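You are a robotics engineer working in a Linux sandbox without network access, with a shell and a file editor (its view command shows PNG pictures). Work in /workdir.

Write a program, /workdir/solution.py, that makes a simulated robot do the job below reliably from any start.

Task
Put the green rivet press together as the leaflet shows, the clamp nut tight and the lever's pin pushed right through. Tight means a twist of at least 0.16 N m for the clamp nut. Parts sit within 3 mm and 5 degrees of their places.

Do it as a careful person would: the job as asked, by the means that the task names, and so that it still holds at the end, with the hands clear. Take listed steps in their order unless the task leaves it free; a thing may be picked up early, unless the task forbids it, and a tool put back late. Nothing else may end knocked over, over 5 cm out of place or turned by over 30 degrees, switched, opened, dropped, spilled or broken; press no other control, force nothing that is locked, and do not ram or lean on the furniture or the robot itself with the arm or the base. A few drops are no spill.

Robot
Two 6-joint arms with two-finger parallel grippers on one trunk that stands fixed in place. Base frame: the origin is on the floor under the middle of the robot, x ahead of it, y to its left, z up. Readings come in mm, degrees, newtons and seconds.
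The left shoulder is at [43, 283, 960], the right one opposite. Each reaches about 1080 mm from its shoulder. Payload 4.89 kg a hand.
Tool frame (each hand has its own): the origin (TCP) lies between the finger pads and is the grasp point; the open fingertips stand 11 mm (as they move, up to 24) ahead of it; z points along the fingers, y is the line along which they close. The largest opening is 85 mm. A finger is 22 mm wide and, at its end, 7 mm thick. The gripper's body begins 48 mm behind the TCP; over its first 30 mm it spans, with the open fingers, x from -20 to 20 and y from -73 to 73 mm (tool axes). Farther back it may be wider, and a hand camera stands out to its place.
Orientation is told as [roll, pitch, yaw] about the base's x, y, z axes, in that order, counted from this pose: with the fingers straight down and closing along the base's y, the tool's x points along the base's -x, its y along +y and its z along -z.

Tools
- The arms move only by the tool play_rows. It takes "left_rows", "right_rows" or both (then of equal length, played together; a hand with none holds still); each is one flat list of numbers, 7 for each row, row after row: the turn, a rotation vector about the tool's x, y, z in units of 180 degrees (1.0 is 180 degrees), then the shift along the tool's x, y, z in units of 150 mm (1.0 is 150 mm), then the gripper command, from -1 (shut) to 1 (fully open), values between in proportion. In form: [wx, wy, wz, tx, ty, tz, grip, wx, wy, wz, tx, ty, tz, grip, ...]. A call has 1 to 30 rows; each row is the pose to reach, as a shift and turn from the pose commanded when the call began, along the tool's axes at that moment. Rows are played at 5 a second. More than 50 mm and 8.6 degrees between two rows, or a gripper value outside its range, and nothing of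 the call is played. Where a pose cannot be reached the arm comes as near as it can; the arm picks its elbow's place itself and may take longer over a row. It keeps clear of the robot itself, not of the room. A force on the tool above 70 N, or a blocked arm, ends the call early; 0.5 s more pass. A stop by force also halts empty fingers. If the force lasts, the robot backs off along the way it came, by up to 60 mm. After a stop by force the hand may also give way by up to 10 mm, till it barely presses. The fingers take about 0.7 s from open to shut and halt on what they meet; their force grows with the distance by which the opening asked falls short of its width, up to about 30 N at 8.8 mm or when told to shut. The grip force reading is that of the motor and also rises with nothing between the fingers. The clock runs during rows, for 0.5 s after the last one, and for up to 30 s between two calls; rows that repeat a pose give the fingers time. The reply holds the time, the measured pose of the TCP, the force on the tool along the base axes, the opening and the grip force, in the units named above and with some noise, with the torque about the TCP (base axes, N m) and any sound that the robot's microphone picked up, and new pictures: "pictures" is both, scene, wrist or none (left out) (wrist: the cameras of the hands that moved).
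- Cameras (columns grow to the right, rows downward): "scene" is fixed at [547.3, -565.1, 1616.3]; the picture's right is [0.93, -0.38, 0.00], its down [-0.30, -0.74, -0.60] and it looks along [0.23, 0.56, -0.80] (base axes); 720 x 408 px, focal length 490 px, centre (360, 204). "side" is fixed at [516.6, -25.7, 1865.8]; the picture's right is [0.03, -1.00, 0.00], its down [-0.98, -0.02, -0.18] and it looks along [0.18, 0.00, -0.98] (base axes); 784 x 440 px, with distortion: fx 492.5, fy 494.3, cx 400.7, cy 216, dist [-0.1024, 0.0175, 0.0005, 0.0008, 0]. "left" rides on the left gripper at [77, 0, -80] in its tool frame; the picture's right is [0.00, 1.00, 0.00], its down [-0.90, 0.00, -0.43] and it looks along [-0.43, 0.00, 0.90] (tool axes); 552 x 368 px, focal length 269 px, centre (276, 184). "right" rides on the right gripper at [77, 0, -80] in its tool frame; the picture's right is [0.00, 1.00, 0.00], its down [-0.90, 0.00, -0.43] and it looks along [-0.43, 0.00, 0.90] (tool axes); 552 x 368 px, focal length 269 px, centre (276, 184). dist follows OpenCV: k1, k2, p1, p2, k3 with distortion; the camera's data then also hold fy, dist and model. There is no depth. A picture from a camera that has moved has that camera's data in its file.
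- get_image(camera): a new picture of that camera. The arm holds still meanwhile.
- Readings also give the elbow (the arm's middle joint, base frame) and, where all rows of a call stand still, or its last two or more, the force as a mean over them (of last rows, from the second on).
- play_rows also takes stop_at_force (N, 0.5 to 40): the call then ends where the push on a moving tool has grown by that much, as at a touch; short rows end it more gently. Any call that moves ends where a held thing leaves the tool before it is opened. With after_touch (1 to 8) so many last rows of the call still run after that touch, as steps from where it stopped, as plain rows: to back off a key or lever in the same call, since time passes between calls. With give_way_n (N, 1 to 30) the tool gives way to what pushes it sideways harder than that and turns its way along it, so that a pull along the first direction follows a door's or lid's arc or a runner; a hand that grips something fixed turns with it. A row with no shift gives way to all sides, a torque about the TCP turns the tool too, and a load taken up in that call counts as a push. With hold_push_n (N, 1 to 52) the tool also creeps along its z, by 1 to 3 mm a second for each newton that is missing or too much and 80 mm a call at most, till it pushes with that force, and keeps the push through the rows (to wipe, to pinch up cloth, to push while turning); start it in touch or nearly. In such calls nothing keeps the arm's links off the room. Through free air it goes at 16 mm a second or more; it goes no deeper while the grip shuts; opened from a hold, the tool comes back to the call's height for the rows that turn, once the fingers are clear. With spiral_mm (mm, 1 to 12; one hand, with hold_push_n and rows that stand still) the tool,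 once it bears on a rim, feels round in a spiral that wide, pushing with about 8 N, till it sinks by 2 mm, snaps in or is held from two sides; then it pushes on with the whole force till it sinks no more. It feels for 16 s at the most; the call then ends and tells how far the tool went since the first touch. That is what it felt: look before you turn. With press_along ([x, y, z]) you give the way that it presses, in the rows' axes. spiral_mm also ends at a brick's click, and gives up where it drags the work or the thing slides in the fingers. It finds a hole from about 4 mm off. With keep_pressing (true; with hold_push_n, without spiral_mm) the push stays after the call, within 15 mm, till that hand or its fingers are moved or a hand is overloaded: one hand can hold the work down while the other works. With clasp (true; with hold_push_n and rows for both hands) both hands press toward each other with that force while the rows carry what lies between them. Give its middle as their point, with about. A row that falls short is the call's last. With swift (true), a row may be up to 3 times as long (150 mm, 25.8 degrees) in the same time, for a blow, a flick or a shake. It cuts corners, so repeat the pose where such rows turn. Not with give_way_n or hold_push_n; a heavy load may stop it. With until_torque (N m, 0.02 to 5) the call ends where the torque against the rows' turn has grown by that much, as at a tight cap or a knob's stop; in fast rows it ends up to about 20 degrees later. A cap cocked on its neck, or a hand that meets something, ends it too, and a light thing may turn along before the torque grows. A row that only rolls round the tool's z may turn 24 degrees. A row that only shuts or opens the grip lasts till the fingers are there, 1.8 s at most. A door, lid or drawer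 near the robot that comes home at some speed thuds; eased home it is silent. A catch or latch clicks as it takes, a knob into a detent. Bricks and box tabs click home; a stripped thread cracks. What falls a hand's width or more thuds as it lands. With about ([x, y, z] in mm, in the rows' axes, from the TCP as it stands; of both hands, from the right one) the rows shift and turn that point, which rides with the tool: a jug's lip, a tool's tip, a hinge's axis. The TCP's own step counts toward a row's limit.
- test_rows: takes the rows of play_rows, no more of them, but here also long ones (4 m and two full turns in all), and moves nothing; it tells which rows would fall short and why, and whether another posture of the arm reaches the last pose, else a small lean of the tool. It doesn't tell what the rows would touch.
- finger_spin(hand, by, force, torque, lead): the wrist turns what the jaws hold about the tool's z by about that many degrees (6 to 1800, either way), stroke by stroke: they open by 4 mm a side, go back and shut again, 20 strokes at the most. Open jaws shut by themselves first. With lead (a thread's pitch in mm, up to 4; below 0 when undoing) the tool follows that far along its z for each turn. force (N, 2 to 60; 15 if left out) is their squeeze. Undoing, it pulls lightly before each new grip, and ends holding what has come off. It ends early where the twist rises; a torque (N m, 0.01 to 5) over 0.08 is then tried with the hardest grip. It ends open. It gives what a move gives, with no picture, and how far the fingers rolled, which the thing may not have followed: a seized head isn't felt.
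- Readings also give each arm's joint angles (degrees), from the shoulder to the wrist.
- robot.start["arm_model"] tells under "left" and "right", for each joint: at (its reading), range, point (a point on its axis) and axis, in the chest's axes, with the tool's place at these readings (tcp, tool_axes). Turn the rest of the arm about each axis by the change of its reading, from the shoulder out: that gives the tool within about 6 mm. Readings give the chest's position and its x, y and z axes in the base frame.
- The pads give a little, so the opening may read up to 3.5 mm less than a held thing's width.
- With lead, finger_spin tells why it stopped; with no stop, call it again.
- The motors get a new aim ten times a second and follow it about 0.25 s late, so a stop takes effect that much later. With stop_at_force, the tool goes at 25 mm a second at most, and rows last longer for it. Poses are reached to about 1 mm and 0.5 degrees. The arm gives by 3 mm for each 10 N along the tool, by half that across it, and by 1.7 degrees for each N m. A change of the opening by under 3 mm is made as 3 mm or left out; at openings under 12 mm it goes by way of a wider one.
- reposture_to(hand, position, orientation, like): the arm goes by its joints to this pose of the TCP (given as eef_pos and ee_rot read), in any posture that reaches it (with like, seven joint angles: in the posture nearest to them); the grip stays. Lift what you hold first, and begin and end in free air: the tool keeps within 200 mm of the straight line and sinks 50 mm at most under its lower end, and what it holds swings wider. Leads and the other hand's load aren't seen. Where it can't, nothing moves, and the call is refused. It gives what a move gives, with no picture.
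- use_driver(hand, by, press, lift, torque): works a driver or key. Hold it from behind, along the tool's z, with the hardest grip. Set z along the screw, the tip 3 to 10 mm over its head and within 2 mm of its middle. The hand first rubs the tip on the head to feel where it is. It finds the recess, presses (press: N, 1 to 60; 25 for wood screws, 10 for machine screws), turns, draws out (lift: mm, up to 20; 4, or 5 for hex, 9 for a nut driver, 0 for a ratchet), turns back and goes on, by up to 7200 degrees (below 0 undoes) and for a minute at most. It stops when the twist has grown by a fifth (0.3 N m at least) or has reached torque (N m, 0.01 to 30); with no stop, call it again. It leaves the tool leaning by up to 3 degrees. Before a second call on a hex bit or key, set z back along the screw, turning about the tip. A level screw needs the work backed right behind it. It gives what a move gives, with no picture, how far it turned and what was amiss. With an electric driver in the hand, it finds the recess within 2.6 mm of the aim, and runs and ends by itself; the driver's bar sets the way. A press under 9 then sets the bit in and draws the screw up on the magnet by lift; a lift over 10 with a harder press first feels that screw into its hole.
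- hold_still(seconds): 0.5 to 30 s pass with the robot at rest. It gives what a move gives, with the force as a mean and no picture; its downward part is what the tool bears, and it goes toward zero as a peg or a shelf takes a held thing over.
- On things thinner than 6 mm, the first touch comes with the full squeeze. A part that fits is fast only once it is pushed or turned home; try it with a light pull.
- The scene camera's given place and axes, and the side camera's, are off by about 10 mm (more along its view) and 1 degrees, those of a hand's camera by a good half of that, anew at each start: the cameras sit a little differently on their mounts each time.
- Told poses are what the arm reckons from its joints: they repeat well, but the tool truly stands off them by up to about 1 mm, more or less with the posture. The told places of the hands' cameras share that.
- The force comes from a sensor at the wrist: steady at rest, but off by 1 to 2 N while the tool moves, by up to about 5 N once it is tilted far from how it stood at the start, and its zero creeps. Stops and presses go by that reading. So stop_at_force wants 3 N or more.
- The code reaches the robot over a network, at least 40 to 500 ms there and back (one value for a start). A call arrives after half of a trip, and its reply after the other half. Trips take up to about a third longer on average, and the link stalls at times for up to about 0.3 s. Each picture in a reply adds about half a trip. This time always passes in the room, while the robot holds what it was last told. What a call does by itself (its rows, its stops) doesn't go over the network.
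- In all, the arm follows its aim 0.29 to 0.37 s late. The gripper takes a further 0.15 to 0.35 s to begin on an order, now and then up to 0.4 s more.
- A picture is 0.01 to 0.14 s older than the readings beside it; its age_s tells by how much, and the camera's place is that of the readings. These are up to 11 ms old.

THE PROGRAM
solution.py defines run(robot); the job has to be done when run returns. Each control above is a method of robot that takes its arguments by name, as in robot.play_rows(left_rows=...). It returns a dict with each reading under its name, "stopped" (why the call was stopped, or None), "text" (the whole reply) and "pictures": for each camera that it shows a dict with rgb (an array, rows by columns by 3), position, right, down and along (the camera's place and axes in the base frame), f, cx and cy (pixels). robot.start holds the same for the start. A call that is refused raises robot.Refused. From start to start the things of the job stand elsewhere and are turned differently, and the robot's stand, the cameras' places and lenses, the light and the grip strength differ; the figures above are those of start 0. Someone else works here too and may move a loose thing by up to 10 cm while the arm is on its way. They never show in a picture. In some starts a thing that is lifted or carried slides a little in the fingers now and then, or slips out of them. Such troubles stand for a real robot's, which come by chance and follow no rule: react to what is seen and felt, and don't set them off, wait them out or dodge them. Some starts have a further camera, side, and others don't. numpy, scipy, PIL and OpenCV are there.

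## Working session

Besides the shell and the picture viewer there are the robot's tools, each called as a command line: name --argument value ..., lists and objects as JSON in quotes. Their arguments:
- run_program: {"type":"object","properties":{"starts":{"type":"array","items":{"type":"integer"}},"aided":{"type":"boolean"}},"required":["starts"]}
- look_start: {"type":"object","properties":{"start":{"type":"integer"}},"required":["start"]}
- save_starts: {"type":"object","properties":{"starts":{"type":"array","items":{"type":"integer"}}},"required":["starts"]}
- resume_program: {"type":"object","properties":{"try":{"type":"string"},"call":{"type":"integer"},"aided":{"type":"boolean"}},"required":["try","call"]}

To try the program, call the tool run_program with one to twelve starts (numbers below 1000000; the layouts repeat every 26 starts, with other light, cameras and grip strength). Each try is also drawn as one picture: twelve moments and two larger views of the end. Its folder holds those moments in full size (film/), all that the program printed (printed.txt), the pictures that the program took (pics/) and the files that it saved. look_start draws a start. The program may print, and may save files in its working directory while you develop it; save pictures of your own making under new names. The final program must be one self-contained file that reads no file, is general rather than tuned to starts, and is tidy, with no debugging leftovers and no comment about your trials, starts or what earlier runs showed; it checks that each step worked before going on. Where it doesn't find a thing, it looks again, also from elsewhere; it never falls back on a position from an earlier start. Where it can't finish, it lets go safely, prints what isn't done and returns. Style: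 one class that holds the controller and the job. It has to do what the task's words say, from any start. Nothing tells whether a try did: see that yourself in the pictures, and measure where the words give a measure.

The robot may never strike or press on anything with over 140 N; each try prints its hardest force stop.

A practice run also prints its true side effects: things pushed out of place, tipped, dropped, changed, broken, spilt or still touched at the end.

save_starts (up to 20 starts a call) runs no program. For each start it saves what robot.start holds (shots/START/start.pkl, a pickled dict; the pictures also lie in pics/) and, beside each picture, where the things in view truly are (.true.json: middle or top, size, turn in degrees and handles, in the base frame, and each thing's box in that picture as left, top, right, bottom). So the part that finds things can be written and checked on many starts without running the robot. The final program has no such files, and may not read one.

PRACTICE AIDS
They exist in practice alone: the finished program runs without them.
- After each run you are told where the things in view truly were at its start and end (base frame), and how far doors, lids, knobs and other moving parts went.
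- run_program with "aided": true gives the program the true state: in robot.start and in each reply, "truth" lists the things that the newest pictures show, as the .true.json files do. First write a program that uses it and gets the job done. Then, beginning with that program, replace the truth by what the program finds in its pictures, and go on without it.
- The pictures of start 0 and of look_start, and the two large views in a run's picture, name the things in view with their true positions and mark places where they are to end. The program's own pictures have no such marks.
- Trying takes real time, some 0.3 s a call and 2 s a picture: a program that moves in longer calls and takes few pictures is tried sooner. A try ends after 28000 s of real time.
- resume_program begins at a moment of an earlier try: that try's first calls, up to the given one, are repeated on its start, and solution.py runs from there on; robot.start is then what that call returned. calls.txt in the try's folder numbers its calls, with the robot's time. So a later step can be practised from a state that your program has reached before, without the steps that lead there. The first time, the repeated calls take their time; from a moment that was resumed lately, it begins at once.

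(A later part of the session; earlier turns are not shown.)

View /workdir/tmp/m.png

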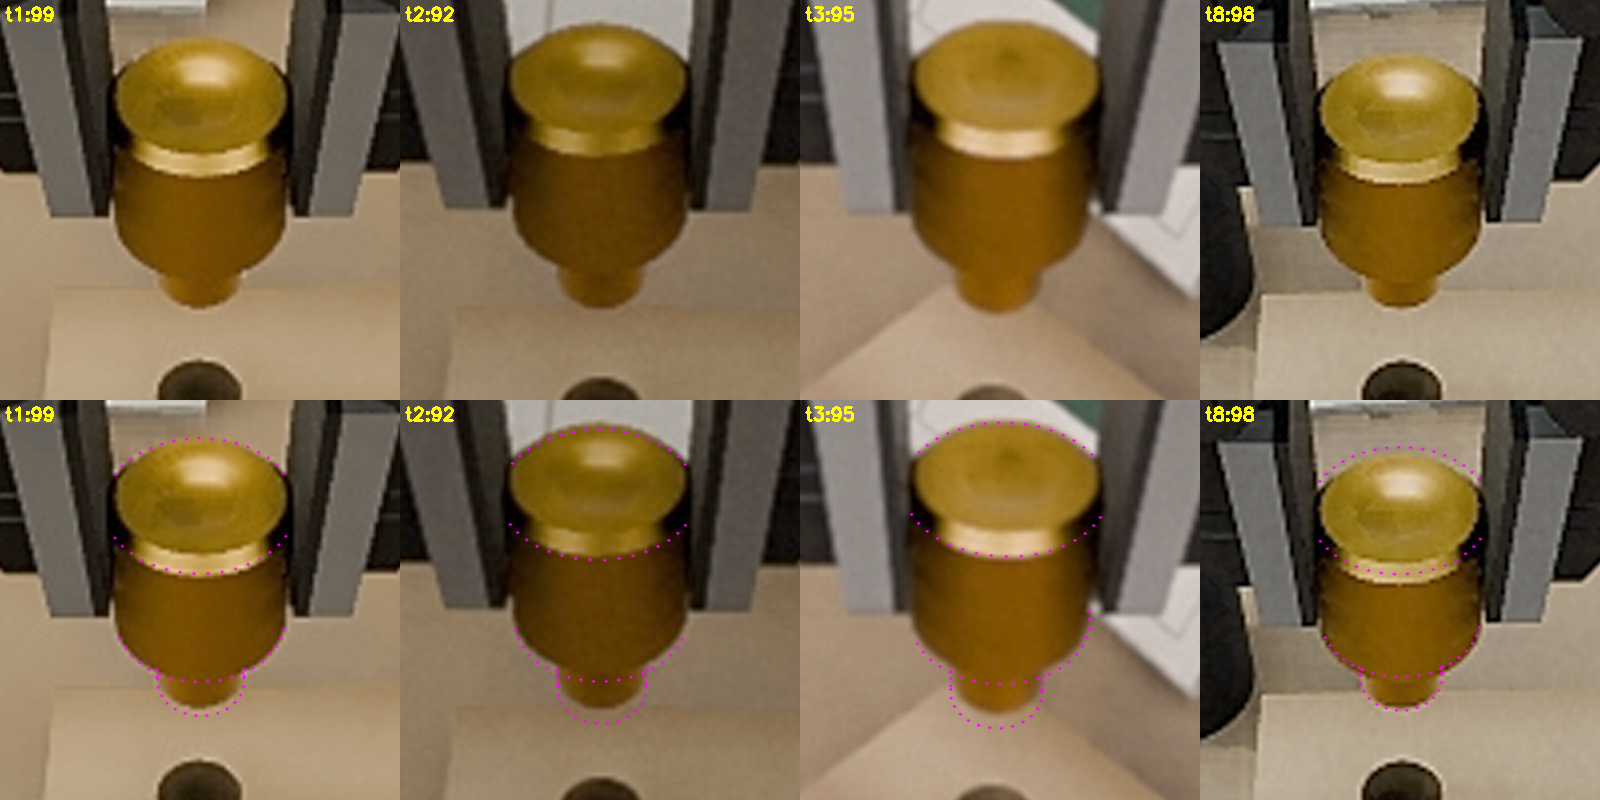

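```bash
cd /workdir; cat src/1_shapes.py src/2_motion.py
```

```text
"""Puts the green rivet press together with a two-armed robot.

Lengths are in mm, angles in degrees, forces in N. A pose is a 4x4 matrix.
The things are found by fitting their known shapes to the hand cameras' pictures.
"""
from contextlib import suppress
from functools import lru_cache
from itertools import product, takewhile
from types import SimpleNamespace

import cv2
import numpy as np
from scipy.spatial import ConvexHull, cKDTree
from scipy.spatial.transform import Rotation


# ---------------------------------------------------------------- poses

def shift(*offset):
    pose = np.eye(4)
    pose[:3, 3] = np.ravel(offset)
    return pose


def spin(vector):
    """The rotation about a vector by its length in degrees."""
    pose = np.eye(4)
    pose[:3, :3] = cv2.Rodrigues(np.radians(np.array(vector, float)))[0]
    return pose


def turn(axis, angle):
    return spin(np.eye(3)['xyz'.index(axis)] * angle)


def spin_of(pose):
    return np.degrees(Rotation.from_matrix(pose[:3, :3]).as_rotvec())


def about(point, rotation):
    return shift(point) @ rotation @ shift(-np.asarray(point, float))


def apply(pose, points):
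    return np.asarray(points, float) @ pose[:3, :3].T + pose[:3, 3]


def invert(pose):
    return np.linalg.inv(pose)


def length(vectors):
    return np.linalg.norm(vectors, axis=-1)


def unit(vectors):
    return vectors / (length(vectors)[..., None] + 1e-12)


def bearing(vector):
    return np.degrees(np.arctan2(vector[1], vector[0]))


def wrap(angle):
    return (angle + 180) % 360 - 180


def swing(start, end):
    """The rotation vector of the shortest turn from one direction to another."""
    axis = np.cross(start, end)
    return unit(axis) * np.degrees(np.arctan2(length(axis), np.dot(start, end)))


def nudge(twist):
    return shift(twist[:3]) @ spin(twist[3:])


def flat_poses(places):
    """Poses for rows of x, y and yaw."""
    poses = np.tile(np.eye(4), (len(places), 1, 1))
    poses[:, :3, :3] = Rotation.from_euler('z', places[:, 2:], degrees=True).as_matrix()
    poses[:, :2, 3] = places[:, :2]
    return poses


def attitude(yaw, lean=0):
    """The tool with its camera at the back and its fingers leaning from straight down toward the yaw."""
    return turn('z', yaw) @ turn('y', 180 - lean)


# ---------------------------------------------------------------- shapes

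def polygon(radius, sides):
    angles = 2 * np.pi * np.arange(sides) / sides
    return radius * np.column_stack([np.cos(angles), np.sin(angles)])


def prism(colour, outline, low, high, edges='lsh', at=np.eye(4), radius=None, bore=None):
    """A convex solid, drawn out along z. Of its edges the low, side or high ones show in a picture."""
    outline = np.array(outline, float)
    outline = outline[ConvexHull(outline).vertices]
    normals = unit(np.roll(outline, -1, 0) - outline)[:, ::-1] * [1, -1]
    walls = np.column_stack([normals, np.zeros(len(normals)), -(normals * outline).sum(1)])
    planes = np.vstack([walls, [0, 0, -1, low], [0, 0, 1, -high]])
    corners = [np.column_stack([outline, np.full(len(outline), z)]) for z in (low, high)]
    return SimpleNamespace(colour=colour, planes=planes @ invert(at), normals=normals, edges=edges, at=at,
                           corners=[apply(at, c) for c in corners], outline=outline, low=low, high=high,
                           radius=radius, bore=bore)


def box(colour, xs, ys, zs, **more):
    return prism(colour, [(x, y) for x in xs for y in ys], *zs, **more)


def rod(colour, radius, low, high, **more):
    return prism(colour, polygon(radius, 16), low, high, radius=radius, **more)


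def stroke(start, end, step):
    """Points along a line, each with the line's direction."""
    count = max(2, int(length(end - start) / step))
    share = (np.arange(count)[:, None] + 1) / (count + 1)
    return np.hstack([start + share * (end - start), np.tile(unit(end - start), (count, 1))])


def circle(at, radius, step):
    around = np.pad(polygon(1, max(12, int(2 * np.pi * radius / step))), ((0, 0), (0, 1)))
    return np.hstack([apply(at, radius * around), np.cross([0, 0, 1], around) @ at[:3, :3].T])


def surface(solid, step):
    """Points spread over a solid's faces, each with the face's normal."""
    def spread(low, high):
        return np.linspace(low, high, 2 * int(np.ceil((high - low) / step)) + 1)[1::2]

    found = []
    for start, end, normal in zip(solid.outline, np.roll(solid.outline, -1, 0), solid.normals):
        found += [(*(start + unit(end - start) * far), z, *normal, 0)
                  for far in spread(0, length(end - start)) for z in spread(solid.low, solid.high)]
    for x in spread(solid.outline[:, 0].min(), solid.outline[:, 0].max()):
        for y in spread(solid.outline[:, 1].min(), solid.outline[:, 1].max()):
            if (((x, y) - solid.outline) * solid.normals).sum(1).max() < 0 and np.hypot(x, y) >= (solid.bore or 0):
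                found += [(x, y, solid.low, 0, 0, -1), (x, y, solid.high, 0, 0, 1)]
    found = np.array(found)
    return np.hstack([apply(solid.at, found[:, :3]), found[:, 3:] @ solid.at[:3, :3].T])


def shape(solids, holes=(), step=2.0):
    """Gathers solids, the most eye-catching first, into a shape with points on its edges and surface."""
    edges = [circle(at, radius, step) for at, radius in holes]
    for solid in solids:
        for side, z, corners in zip('lh', (solid.low, solid.high), solid.corners):
            if side in solid.edges and solid.radius:
                edges.append(circle(solid.at @ shift(0, 0, z), solid.radius, step))
            elif side in solid.edges:
                edges += [stroke(a, b, step) for a, b in zip(corners, np.roll(corners, 1, 0))]
            if side in solid.edges and solid.bore:
                edges.append(circle(solid.at @ shift(0, 0, z), solid.bore, step))
        if 's' in solid.edges and not solid.radius:
            edges += [stroke(a, b, step) for a, b in zip(*solid.corners)]
    skins = [surface(solid, 1.5 * step) for solid in solids]
    skin = np.vstack(skins)
    colours = np.concatenate([np.full(len(points), COLOURS.index(solid.colour))
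                              for solid, points in zip(solids, skins)])
    outside = distance(solids, skin[:, :3] + 0.5 * skin[:, 3:]) > 0
    corners = np.vstack([c for solid in solids for c in solid.corners])
    first = solids[0]
    wider = first.outline + (3 + 2 * step) * unit(first.normals + np.roll(first.normals, 1, 0))
    wider = np.column_stack([wider, np.full(len(wider), first.high)])
    halo = np.vstack([stroke(a, b, 4 * step) for a, b in zip(wider, np.roll(wider, 1, 0))])
    halo = np.hstack([apply(first.at, halo[:, :3]), np.cross([0, 0, 1], halo[:, 3:]) @ first.at[:3, :3].T])
    middle = (corners.min(0) + corners.max(0)) / 2
    return SimpleNamespace(solids=solids, edges=edges, skin=skin[outside], colours=colours[outside], step=step,
                           corners=corners, halo=halo, middle=middle,
                           span=length(corners - middle).max(),
                           cloud=np.vstack([skin[outside, :3], corners] + [e[::2, :3] for e in edges]))


def distance(solids, points):
    """How far each point lies outside the solids, never too much; below zero inside."""
    return np.min([(solid.planes[:, :3] @ points.T + solid.planes[:, 3:]).max(0) for solid in solids], axis=0)


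def screened(solids, points, eye, grow):
    """Tells of each point whether one of the solids stands between it and the eye."""
    hidden = np.zeros(len(points), bool)
    for solid in solids:
        near = solid.planes[:, :3] @ points.T + solid.planes[:, 3:] - grow
        far = solid.planes[:, :3] @ eye[:, None] + solid.planes[:, 3:] - grow
        crossing = near / (near - far + 1e-12)
        enters = np.where(near > far, crossing, 0).max(0)
        leaves = np.where(near > far, 1, crossing).min(0)
        hidden |= np.maximum(enters, 0) < np.minimum(leaves, 1)
    return hidden


def outline_of(form, eye):
    """Points and directions on a shape's edges and round sides as seen from the eye, and their edges' numbers."""
    edges = list(form.edges)
    for solid in form.solids:
        if solid.radius and 's' in solid.edges:
            local = apply(invert(solid.at), eye)
            opening = np.arccos(min(1, solid.radius / (length(local[:2]) + 1e-9)))
            for angle in np.arctan2(local[1], local[0]) + np.array([opening, -opening]):
                x, y = solid.radius * np.cos(angle), solid.radius * np.sin(angle)
                edges.append(stroke(*apply(solid.at, [(x, y, solid.low), (x, y, solid.high)]), form.step))
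    numbers = np.repeat(np.arange(len(edges)), [len(edge) for edge in edges])
    edges = np.vstack(edges)
    return edges[:, :3], edges[:, 3:], numbers


COLOURS = ('bench', 'wood', 'green', 'brass', 'blue', 'red', 'black', 'steel', 'paper')
ALONG_X = turn('y', 90)
ALONG_Y = turn('x', -90)
FORK = 12.75

SHAPES = {
    'base': shape(
        [box('green', (-50, 140), (-50, 50), (-20, 0)),
         rod('steel', 12.5, 0, 87, edges='s'), rod('steel', 10.5, 87, 89, edges=''),
         rod('steel', 4, 89, 109, edges='h'), rod('steel', 4, 0, 78, edges='s', at=shift(-30, 0, 0))],
        [(shift(100, 0, 0), 6.25)], step=3),
    'block': shape(
        [box('wood', (-25, 85), (-22, 22), (-50, 0))], [(shift(60, 0, 0), 8)], step=3),
    'cradle': shape(
        [box('wood', (-55, 55), (-14, 14), (0, 8))]
        + [box('wood', (x - 7, x + 7), ys, (8, 16)) for x in (-48, 48) for ys in ((-14, -6.4), (6.4, 14))]),
    'leaflet': shape(
        [box('paper', (0, 297), (-210, 210), (-2, 0), edges='h', at=turn('y', -63)),
         prism('paper', [(3, 0), (135, -260), (193, 0)], -208, 208, edges='', at=ALONG_Y)], step=10),
    'die': shape(
        [rod('brass', 10.9, 14.2, 33.6), rod('brass', 6, 0, 14.2, edges='ls')], step=1.5),
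    'guard': shape(
        [rod('brass', 22, 0, 18, edges='sh', bore=18.4), rod('brass', 22, 0, 5, edges='l', bore=11.6)]),
    'collar': shape(
        [rod('black', 19, 0, 60, bore=12.9)]),
    'head': shape(
        [box('green', (-42, 120), (-21, 21), (0, 30)),
         box('green', (52, 74), (-FORK, -5.75), (30, 92.5), edges='sh'),
         box('green', (52, 74), (5.75, FORK), (30, 92.5), edges='sh')],
        [(shift(0, 0, 30), 12.9), (shift(-30, 0, 30), 4.6), (shift(100, 0, 32), 12)]
        + [(shift(63, y, 82) @ ALONG_Y, 4.5) for y in (-FORK, FORK)], step=2.5),
    'nut': shape(
        [rod('black', 20.55, 3, 16, bore=4.2), rod('black', 16, 0, 3, edges='l')]),
    'spring': shape(
        [rod('blue', 10.7, 0.8, 29.2, bore=8.2), rod('blue', 9.5, 0, 30, edges='')], step=1.5),
    'ram': shape(
        [rod('steel', 13.8, 82, 94), rod('steel', 7, 8, 82, edges='s'), rod('brass', 5, 0, 8, edges='ls')]),
    'lever': shape(
        [rod('red', 11.7, 130, 210, edges='s', at=ALONG_X), rod('red', 9, 125, 215, edges='lh', at=ALONG_X),
         box('steel', (-10, 125), (-5, 5), (-9, 9))],
        [(shift(0, y, 0) @ ALONG_Y, 4.4) for y in (-5, 5)], step=2.5),
    'pin': shape(
        [prism('brass', polygon(9.24, 6), -26, 0), rod('steel', 4, 0, 28, edges='s'),
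         rod('steel', 2.8, 28, 32, edges='h')], step=1.2),
}


def fingertip(gap):
    """How far the fingertips stand ahead of the grasp point."""
    return np.sqrt(57 ** 2 - (gap / 2 - 5.2) ** 2) - 32.1


@lru_cache(maxsize=None)
def hand_solids(gap):
    """The hand in its tool frame: two pads first, then fingers, links, body and camera."""
    inner, tip = gap / 2, fingertip(gap)
    outlines = [
        (11, [(inner, tip), (inner + 7.5, tip), (inner + 7.5, tip - 38), (inner, tip - 38)]),
        (11, [(inner + 7, tip - 2), (inner + 14, tip - 5), (inner + 16, tip - 38), (inner + 7, tip - 38)]),
        (15, [(inner + 2, tip - 38), (inner + 33, tip - 38), (max(70, inner + 33), -62), (50, -92), (12, -92)]),
        (20, [(inner + 2, tip - 40), (inner + 14, tip - 40), (inner + 14, tip - 52), (30, -80), (8, -80), (8, -52)])]
    sideways = ALONG_X @ turn('z', 90)
    fingers = [prism('black', np.array(outline) * (side, 1), -width, width, at=sideways)
               for width, outline in outlines for side in (1, -1)]
    return fingers + [box('black', (-20, 20), (-42, 42), (-80, -48)),
                      prism('black', polygon(45, 12), -200, -78),
                      box('black', (30, 100), (-22, 22), (-118, -74))]


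@lru_cache(maxsize=None)
def hand_corners(gap):
    return np.vstack([corners for solid in hand_solids(gap) for corners in solid.corners])


@lru_cache(maxsize=None)
def hand_cloud(gap):
    return np.vstack([hand_corners(gap)] + [surface(solid, 12)[:, :3] for solid in hand_solids(gap)])


# ---------------------------------------------------------------- pictures

def ramp(values, low, high):
    return np.clip((values - low) / (high - low), 0, 1)


def colour_maps(rgb, bench):
    """For each of COLOURS, how much each pixel looks like it, judged against the bench's colour."""
    red, green, blue = cv2.split(np.log((cv2.GaussianBlur(rgb, (0, 0), 0.9) + 8) / (bench + 8)))
    vivid = np.clip(0.35 + 2.2 * np.log((bench[0] + 8) / (bench[2] + 8)), 0.7, 1.25)
    warm, cool, light = (red - green) / vivid, (blue - green) / vivid, (red + green + blue) / 3
    maps = {'blue': ramp(cool, 0.28, 0.48) * ramp(-warm, 0.2, 0.35), 'red': ramp(warm, 0.3, 0.55)}
    maps['green'] = ramp(-warm - 0.4 * np.maximum(cool, 0), 0.08, 0.22) * (1 - maps['blue'])
    maps['brass'] = ramp(-cool - 0.15 * np.maximum(-light, 0), 0.25, 0.55) * (1 - maps['red'])
    plain = 1 - np.max(list(maps.values()), axis=0)
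    grey = ramp(cool - warm, 0.09, 0.22)
    maps['black'] = plain * np.maximum(grey * ramp(-light, 0.05, 0.3), ramp(-light, 0.8, 1.2))
    maps['steel'] = maps['paper'] = plain * grey * ramp(light, -0.25, 0)
    maps['bench'] = plain * (1 - grey) * ramp(light, -1.0, -0.6)
    slope = np.hypot(cv2.Sobel(light, cv2.CV_32F, 1, 0), cv2.Sobel(light, cv2.CV_32F, 0, 1))
    maps['wood'] = plain * ramp(slope, 0.1, 0.5)
    return np.array([maps[colour] for colour in COLOURS], np.float16)


def nearest_edges(image, pixels, normals, reach):
    """Along each normal, the way to the most telling edge within reach, and that edge's strength."""
    if not len(pixels):
        return np.zeros((2, 0))
    way = np.arange(-reach - 1.5, reach + 1.51, 0.25)
    profile = 0
    for aside in (-0.8, 0, 0.8):
        spots = (pixels + aside * normals[:, ::-1] * [1, -1])[:, None] + normals[:, None] * way[:, None]
        profile = profile + cv2.remap(image, spots.astype(np.float32), None, cv2.INTER_CUBIC,
                                      borderMode=cv2.BORDER_REPLICATE) / 3
    slope, way = length(profile[:, 4:] - profile[:, :-4]), way[3:-3]
    before, peak, after = slope[:, :-2], slope[:, 1:-1], slope[:, 2:]
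    worth = peak * ((peak >= before) & (peak > after)) * np.exp(-0.8 * (way / reach) ** 2)
    best = np.arange(len(pixels)), worth.argmax(1)
    bend = np.minimum(before[best] - 2 * peak[best] + after[best], -1e-6)
    found = worth[best] > 0
    return found * (way[best[1]] + 0.125 * (before[best] - after[best]) / bend), found * peak[best]


def robust_step(jacobian, found, slack, strain, reach, most=np.inf):
    """The change that best lays the edges on those found, outliers aside, and the share that then fits.

    As the errors along an edge go together, a picture counts for no more than the most points."""
    misses = np.concatenate([edges.misses for edges in found])
    weights = np.concatenate([edges.weights for edges in found])
    say = np.concatenate([edges.weights / max(1, edges.weights.sum() / most) for edges in found])
    stiffness, scale, step = np.power(slack, -2.0), max(0.4, reach / 4), np.zeros(len(slack))
    for _ in range(8):
        trust = say / (scale ** 2 + (misses - jacobian @ step) ** 2) / 3
        step = np.linalg.solve(jacobian.T @ (jacobian * trust[:, None]) + np.diag(stiffness),
                               jacobian.T @ (trust * misses) - stiffness * strain)
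    hits = np.minimum(2 * weights, 1) * (abs(misses - jacobian @ step) < 0.8)
    return step, hits.sum() / (len(hits) + found[0].wanted)


def leverage(found, frame):
    """How matched edge points move across their edges as they are shifted and turned in a frame."""
    pull = found.pull @ frame[:3, :3]
    return np.hstack([pull, np.radians(np.cross(apply(invert(frame), found.points), pull))])


def camera_pose(shot):
    pose = shift(shot['position'])
    pose[:3, :3] = Rotation.from_matrix(np.transpose([shot['right'], shot['down'], shot['along']])).as_matrix()
    return pose


# ---------------------------------------------------------------- the job

def seat(parent, pose, depth, way=(0, 0, -1)):
    """A part's place on its parent, the way that it goes in there, and how far before it may first touch."""
    return SimpleNamespace(parent=parent, pose=pose, depth=depth, way=np.array(way, float))


def grip(point, width, across=None, cost=0, lean=10, facing=(0, 0, 0)):
    """Where the pads close on a part, and along which of its axes; with none, across its round side.

    The hand does best to lean that much and to face that way along the part, as it then sees its leading end."""
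    return SimpleNamespace(point=point, width=width, across=across, cost=cost, lean=lean, facing=facing)


def rest(roll=0, pitch=0, height=0):
    """The attitude in which a part may rest, and how high over the bench."""
    return turn('y', pitch) @ turn('x', roll), height


SEATS = {
    'die': seat('base', shift(100, 0, -14), 14),
    'guard': seat('base', shift(100, 0, 0), 20),
    'collar': seat('base', shift(0, 0, 0), 109),
    'head': seat('base', shift(0, 0, 60), 49),
    'nut': seat('base', shift(0, 0, 98.5), 10.5),
    'spring': seat('head', shift(100, 0, 30), 2),
    'ram': seat('head', shift(100, 0, -22), 82),
    'lever': seat('head', shift(63, 0, 82) @ turn('y', -2), 19.5),
    'pin': seat('head', shift(63, -FORK, 82) @ ALONG_Y, 32, way=(0, 1, 0)),
}
GRIPS = {
    'die': [grip((0, 0, 28), 22)],
    'guard': [grip((0, 0, 11), 44)],
    'collar': [grip((0, 0, 51), 38)],
    'head': [grip((28, 0, 19), 42, 1), grip((63, 0, 78), 25.5, 1, cost=3), grip((63, 0, 78), 22, 0, cost=3)],
    'nut': [grip((0, 0, 11), 41)],
    'spring': [grip((0, 0, 22), 22)],
    'ram': [grip((0, 0, 88), 28)],
    'lever': [grip((x, 0, 1), 10, 1, abs(x - 100) / 15, 15, (-1, 0, 0)) for x in (108, 93, 75)]
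    + [grip((x, 0, 0), 23.4, 1, x / 30, 20, (-1, 0, 0)) for x in (142, 165)],
    'pin': [grip((0, 0, -14), 18, lean=15, facing=(0, 0, 1)), grip((0, 0, 15), 8, cost=1),
            grip((0, 0, 3), 58, 2, cost=2)],
}
RESTS = {name: [rest()] for name in SEATS}
RESTS.update(die=[rest(height=36)], lever=[rest(pitch=-1.1), rest(pitch=3.2, height=0.3)], pin=[rest(90)])
FALLS = {
    'die': [rest(), rest(90), rest(180)],
    'guard': [rest(90), rest(180)],
    'collar': [rest(90)],
    'head': [rest(90), rest(-90)],
    'nut': [rest(90), rest(180)],
    'spring': [rest(90)],
    'ram': [rest(84.75), rest(180)],
    'lever': [rest(90, -2.7)],
    'pin': [rest()],
}
ROUND = ('die', 'guard', 'collar', 'nut', 'spring', 'ram', 'pin')
HANDS = ('left', 'right')
WIDE = 85
LONGEST_STRETCH = 812
PICTURE_WORTH = 30
PITCH = 1.25
TIGHT = 0.2


class RivetPress:
    """The controller and the job. A step that goes wrong raises RuntimeError and is then tried afresh."""

    def __init__(self, robot):
        start = robot.start
        self.robot, self.reply = robot, start
        self.troubles = RuntimeError, ValueError, robot.Refused
        self.shoulder = {hand: np.add(start['chest position'], start['arm_model'][hand]['point'][0])
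                         for hand in HANDS}
        self.aim = {hand: self.tool(hand) for hand in HANDS}
        self.opening = dict.fromkeys(HANDS, WIDE)
        self.held = {}
        self.mount = {hand: invert(self.tool(hand)) @ camera_pose(start['pictures'][hand]) for hand in HANDS}
        self.mount_error = {hand: np.eye(4) for hand in HANDS}
        self.bench_colour = {}
        self.bench = None
        self.views = []
        self.where = {}
        self.last_seen = {}
        self.handled = set()
        self.done = set()

    # ------------------------------------------------------------ moving

    def tool(self, hand):
        roll, pitch, yaw = self.reply[hand + '_ee_rot']
        return shift(self.reply[hand + '_eef_pos']) @ turn('z', yaw) @ turn('y', pitch) @ turn('x', roll) @ attitude(0)

    def gap(self, hand):
        return self.reply[hand + '_finger_gap']

    def posture(self, hand, pose):
        """How far the arm is stretched and its wrist rolled at a pose, and where its wrist joints then are."""
        wrist = apply(pose, (0, 0, -242))
        arm, side = wrist - self.shoulder[hand], np.sign(self.shoulder[hand][1])
        heading = bearing(arm) + side * np.degrees(np.arcsin(134.3 / length(arm[:2])))
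        ahead, aside = turn('z', heading)[:3, :2].T
        link = unit(np.cross(pose[:3, 2], aside))
        bend = arm - 100 * link
        roll = bearing([-pose[:3, 0] @ link, pose[:3, 1] @ link])
        return SimpleNamespace(stretch=np.hypot(bend @ ahead, bend[2]), roll=roll, yaw=heading - roll,
                               joints=wrist + [0 * link, -100 * link, 127 * side * aside - 100 * link])

    def within_reach(self, hand, pose):
        """The pose, drawn toward the shoulder as far as the arm's length demands."""
        inward = unit((self.shoulder[hand] - pose[:3, 3]) * [1, 1, 0])
        return shift(1.1 * inward * max(0, self.posture(hand, pose).stretch - LONGEST_STRETCH)) @ pose

    def route(self, hand, start, end, pace=35, twirl=7):
        """Poses from one to another in even steps; the wrist turns the way that its joint allows."""
        ends = []
        for pose in (start, end):
            tilt, near = swing([0, 0, -1], pose[:3, 2]), self.posture(hand, pose).yaw
            yaw = bearing(-(spin(-tilt) @ pose)[:3, 0])
            ends.append(np.array([*pose[:3, 3], *tilt, near + wrap(yaw - near)]))
        change = ends[1] - ends[0]
        count = int(max(length(change[:3]) / pace, (length(change[3:6]) + abs(change[6])) / twirl)) + 1
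        return [shift(at[:3]) @ spin(at[3:6]) @ attitude(at[6]) for at in np.linspace(*ends, count + 1)[1:]]

    def follow(self, hand, poses, **options):
        """Plays poses as rows and tells whether they ran to their end."""
        while poses:
            steps = [invert(self.aim[hand]) @ pose for pose in poses[:30]]
            steps = list(takewhile(lambda step: length(spin_of(step)) < 160, steps))
            rows = [float(value) for step in steps
                    for value in (*spin_of(step) / 180, *step[:3, 3] / 150, 2 * self.opening[hand] / WIDE - 1)]
            self.reply = self.robot.play_rows(**{hand + '_rows': rows}, **options)
            strayed = self.reply['stopped'] or 'hold_push_n' in options
            self.aim[hand] = self.tool(hand) if strayed else poses[len(steps) - 1]
            if hand in self.held:
                self.where[self.held[hand].name] = self.tool(hand) @ invert(self.held[hand].grip)
            if self.reply['stopped']:
                return False
            poses = poses[len(steps):]
        return True

    def move(self, hand, goal, pace=35, twirl=7, **options):
        return self.follow(hand, self.route(hand, self.aim[hand], goal, pace, twirl) + [goal], **options)

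    def move_by(self, hand, offset, **options):
        return self.move(hand, shift(offset) @ self.aim[hand], **options)

    def set_fingers(self, hand, opening):
        self.opening[hand] = min(opening, WIDE)
        self.follow(hand, [self.aim[hand]] * 3)

    def settle(self, hand, goal):
        """Moves a short way through free air and makes up for any sag or drift."""
        for _ in range(3):
            self.move(hand, goal, pace=15)
            miss = invert(goal) @ self.tool(hand)
            if length(miss[:3, 3]) < 0.8 and length(spin_of(miss)) < 0.5:
                return
            self.aim[hand] = self.tool(hand)
        if length(miss[:3, 3]) > 3:
            raise RuntimeError(f'the {hand} hand does not get to where it should')

    def travel(self, hand, goal):
        """Goes to a pose over all that is in the way, no higher than needed."""
        start, cloud, ways = self.aim[hand], self.obstacles(hand), []
        gap = round(self.held[hand].width if hand in self.held else self.opening[hand])

        def room(poses):
            return min(self.clearance(hand, pose, gap, cloud, self.held.get(hand)) for pose in poses)

        for height in max(start[2, 3], goal[2, 3]) + np.arange(0, 260, 20):
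            corners = [start] + [shift(0, 0, height - end[2, 3]) @ end for end in (start, goal)] + [goal]
            up, across, down = ([self.within_reach(hand, pose) for pose in self.route(hand, *leg, pace=25)]
                                for leg in zip(corners, corners[1:]))
            ways.append((min(room(across), 15 * room(up[2:] + down), 18), up + across + down))
            if ways[-1][0] >= 18:
                break
        margin, poses = max(ways, key=lambda way: way[0])
        if margin < 1:
            raise RuntimeError(f'there is no free way for the {hand} hand')
        if not self.follow(hand, poses):
            raise RuntimeError(f'the {hand} hand was stopped on its way')
        self.settle(hand, goal)

    def park(self, hand):
        """Takes a hand out of the other's way; a loaded one stays over the bench."""
        spot = self.shoulder[hand] + [460, 0, 100]
        if hand in self.held:
            spot = self.bench.outline[:, 0].min() + 140, 0.85 * spot[1], self.bench.high + 200
        if length(self.aim[hand][:3, 3] - spot) > 10:
            self.travel(hand, shift(spot) @ attitude(0))

    def other(self, hand):
        return HANDS[1 - HANDS.index(hand)]
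```

```bash
cd /workdir; cat src/3_planning.py
```

```text
    # ------------------------------------------------------------ planning

    def obstacles(self, hand=None, without=None):
        """Points on all that a hand has to keep clear of, each with an extra margin."""
        skipped = (without, hand in self.held and self.held[hand].name)
        clouds = [(apply(pose, SHAPES[name].cloud), 12 if name == 'leaflet' else 0)
                  for name, pose in self.where.items() if name not in skipped]
        if hand:
            clouds.append((apply(self.aim[self.other(hand)], hand_cloud(round(self.gap(self.other(hand))))), 6))
        return np.vstack([np.pad(points, ((0, 0), (0, 1)), constant_values=margin) for points, margin in clouds])

    def clearance(self, hand, pose, gap, cloud, load=None):
        """How near the hand, its wrist and its load come to the bench or to a point of the cloud; 40 at most."""
        bodies = [(hand_solids(gap), hand_corners(gap), pose)]
        if load:
            bodies.append((SHAPES[load.name].solids, SHAPES[load.name].corners, pose @ invert(load.grip)))
        room = [40]
        for solids, corners, frame in bodies:
            points = apply(invert(frame), cloud[:, :3])
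            near = ((points > corners.min(0) - 40) & (points < corners.max(0) + 40)).all(1)
            room.append((distance(solids, points[near]) - cloud[near, 3]).min(initial=40))
            room.append(3 * (apply(frame, corners)[:, 2].min() - self.bench.high) - 2 if self.bench else 40)
        joints = self.posture(hand, pose).joints
        high = cloud[cloud[:, 2] > joints[:, 2].min() - 110]
        room.append((length(high[:, None, :3] - joints) - high[:, 3:]).min(initial=200) - 66)
        return min(room)

    def bother(self, hand, pose, way_out, gaps, cloud):
        """What speaks against gripping or letting go at a pose that is reached along a way; inf if it can't be."""
        postures = [self.posture(hand, shift(share * way_out) @ pose) for share in (0, 1)]
        stretch, roll = max(p.stretch for p in postures), max(abs(p.roll) for p in postures)
        if stretch > LONGEST_STRETCH - 6 or roll > 165:
            return np.inf
        room = self.clearance(hand, pose, gaps[0], cloud)
        for share in np.linspace(0, 1, 2 + int(length(way_out) / 25)):
            if room > 1.2:
                room = min(room, self.clearance(hand, shift(share * way_out) @ pose, gaps[1], cloud))
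        if room <= 1.2:
            return np.inf
        return 6 / room + max(0, stretch - 770) / 20 + (roll / 160) ** 2 / 2 + 6 * abs(pose[2, 1])

    def grasps(self, name, pose):
        """The ways to take a thing that lies at a pose, the most natural first."""
        found = []
        for spot in GRIPS[name]:
            centre, level = apply(pose, spot.point), pose
            standing = spot.across is None and abs(pose[2, 2]) > 0.9
            if spot.across is not None:
                across = pose[:3, spot.across]
                level = about(centre, spin(swing(across, across * [1, 1, 0]))) @ pose
                yaws = bearing(across) + np.array([90, -90]) if abs(across[2]) < 0.3 else []
            else:
                yaws = range(0, 360, 15) if standing else bearing(pose[:3, 2]) + np.array([0, 180])
            for yaw, lean, bite in product(yaws, (10, 15, 0, 20, 30, 40, 45, -10, -20, -30, -45), (7, 5.5, 4, 2.5)):
                ahead = bite if standing else bite - 8 * abs(np.sin(np.radians(lean)))
                tool = shift(centre) @ attitude(yaw, lean) @ shift(0, 0, ahead - fingertip(spot.width))
                averted = turn('z', yaw)[:3, 0] @ pose[:3, :3] @ spot.facing < -0.5
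                cost = spot.cost + abs(lean - spot.lean) / 20 + (7 - bite) ** 2 / 10 + 3 * averted
                found.append(SimpleNamespace(name=name, width=spot.width, grip=invert(level) @ tool,
                                             reach=invert(pose) @ tool, cost=cost))
        return sorted(found, key=lambda grasp: grasp.cost)

    def taking(self, hand, grasp, pose, cloud):
        """The bother of taking a thing by a grasp, and how far to open the fingers for it."""
        own = apply(invert(grasp.reach), SHAPES[grasp.name].cloud)
        width = round(grasp.width)
        options = [(np.inf, WIDE)]
        if distance(hand_solids(width)[4:], own).min() > 1.5:
            options = [(self.bother(hand, pose @ grasp.reach, np.array([0, 0, 55]), (width, width + play), cloud)
                        + 8 / play, width + play) for play in (18, 9)]
        return min(options)

    def best_goal(self, hand, grasp, goals, way_out, cloud, known):
        """Of the poses at which a thing may be set, the one that suits a grasp best, after its bother."""
        options, width, tools = [(np.inf, None)], round(grasp.width), goals @ grasp.grip
        downward = tools[:, 2, 2] < -0.57
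        for goal, tool in zip(goals[downward], tools[downward]):
            key = (hand, width, *tool[:3].round(1).ravel())
            if key not in known:
                known[key] = self.bother(hand, tool, way_out, (width, width + 9), cloud)
            options.append((known[key], goal))
        return min(options, key=lambda option: option[0])

    def plan(self, name, pose, hands, goals, way_out):
        """The best hand and grasp to take a thing from a pose to one of the goals, or None."""
        cloud, known, best = self.obstacles(without=name), {}, SimpleNamespace(cost=1000)
        for grasp, hand in product(self.grasps(name, pose), hands):
            if grasp.cost + 1 > best.cost or self.posture(hand, pose @ grasp.reach).stretch > LONGEST_STRETCH:
                continue
            setting, goal = self.best_goal(hand, grasp, goals, way_out, cloud, known)
            if grasp.cost + setting + 0.6 < best.cost:
                taking, opening = self.taking(hand, grasp, pose, cloud)
                if grasp.cost + setting + taking < best.cost:
                    best = SimpleNamespace(**{**vars(grasp), 'cost': grasp.cost + setting + taking},
                                           hand=hand, goal=goal, opening=opening)
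        return best if best.cost < 1000 else None

    def places(self, name):
        """The poses in which a part sits right, and the way out from there to where it is lined up."""
        place, parent = SEATS[name], self.where[SEATS[name].parent]
        poses = [parent @ place.pose @ turn('z', angle) for angle in range(0, 360, 15 if name in ROUND else 360)]
        return np.array(poses), -parent[:3, :3] @ place.way * (place.depth + 7)

    def free_spots(self, name, near):
        """Points on the bench with room all round for a thing and a hand, the nearest to a point first."""
        spots = np.mgrid[400:1200:30, -600:600:30, 1:2].reshape(3, -1).T
        spots = spots[distance([self.bench], spots * [1, 1, 0] + [0, 0, 300]) < -45 - SHAPES[name].span / 2, :2]
        room = cKDTree(self.obstacles(without=name)[:, :2]).query(spots)[0] - SHAPES[name].span
        order = np.argsort(length(spots - near[:2]) + 8 * np.maximum(0, 50 - room))
        chosen = []
        for spot in spots[order][room[order] > 15]:
            if all(length(spot - other) > 70 for other in chosen):
                chosen.append(spot)
        return chosen[:6]

    def on_bench(self, name, resting, spot, yaw):
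        pose = turn('z', yaw) @ resting @ shift(-SHAPES[name].middle)
        return shift(*spot, self.bench.high - apply(pose, SHAPES[name].corners)[:, 2].min()) @ pose

    def relay(self, name, hands):
        """A plan to set a thing down elsewhere on the bench, from where one of the hands gets it to its place."""
        goals, way_out = self.places(name)
        free = [hand for hand in HANDS if hand not in self.held]
        spots = self.free_spots(name, goals[0][:3, 3] * [0.8, 0.5, 0])
        for (resting, _), spot in product((RESTS[name][0], rest(90)) if name in ROUND else RESTS[name][:1], spots):
            upright = name in ROUND and resting[2, 2] > 0.9
            heading = bearing(goals[0][:3, 0]) if name not in ROUND else 90
            for yaw in [0] if upright else heading + np.array([0, 45, -45, 90, -90, 180]):
                stop = self.on_bench(name, resting, spot, yaw)
                stops = np.array([stop @ turn('z', angle) for angle in range(0, 360, 30 if name in ROUND else 360)])
                first = self.plan(name, self.where[name], free, stops, np.array([0, 0, 55]))
                if first and self.plan(name, first.goal, hands, goals, way_out):
                    return first
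        raise RuntimeError(f'no hand can bring the {name} to its place')
```

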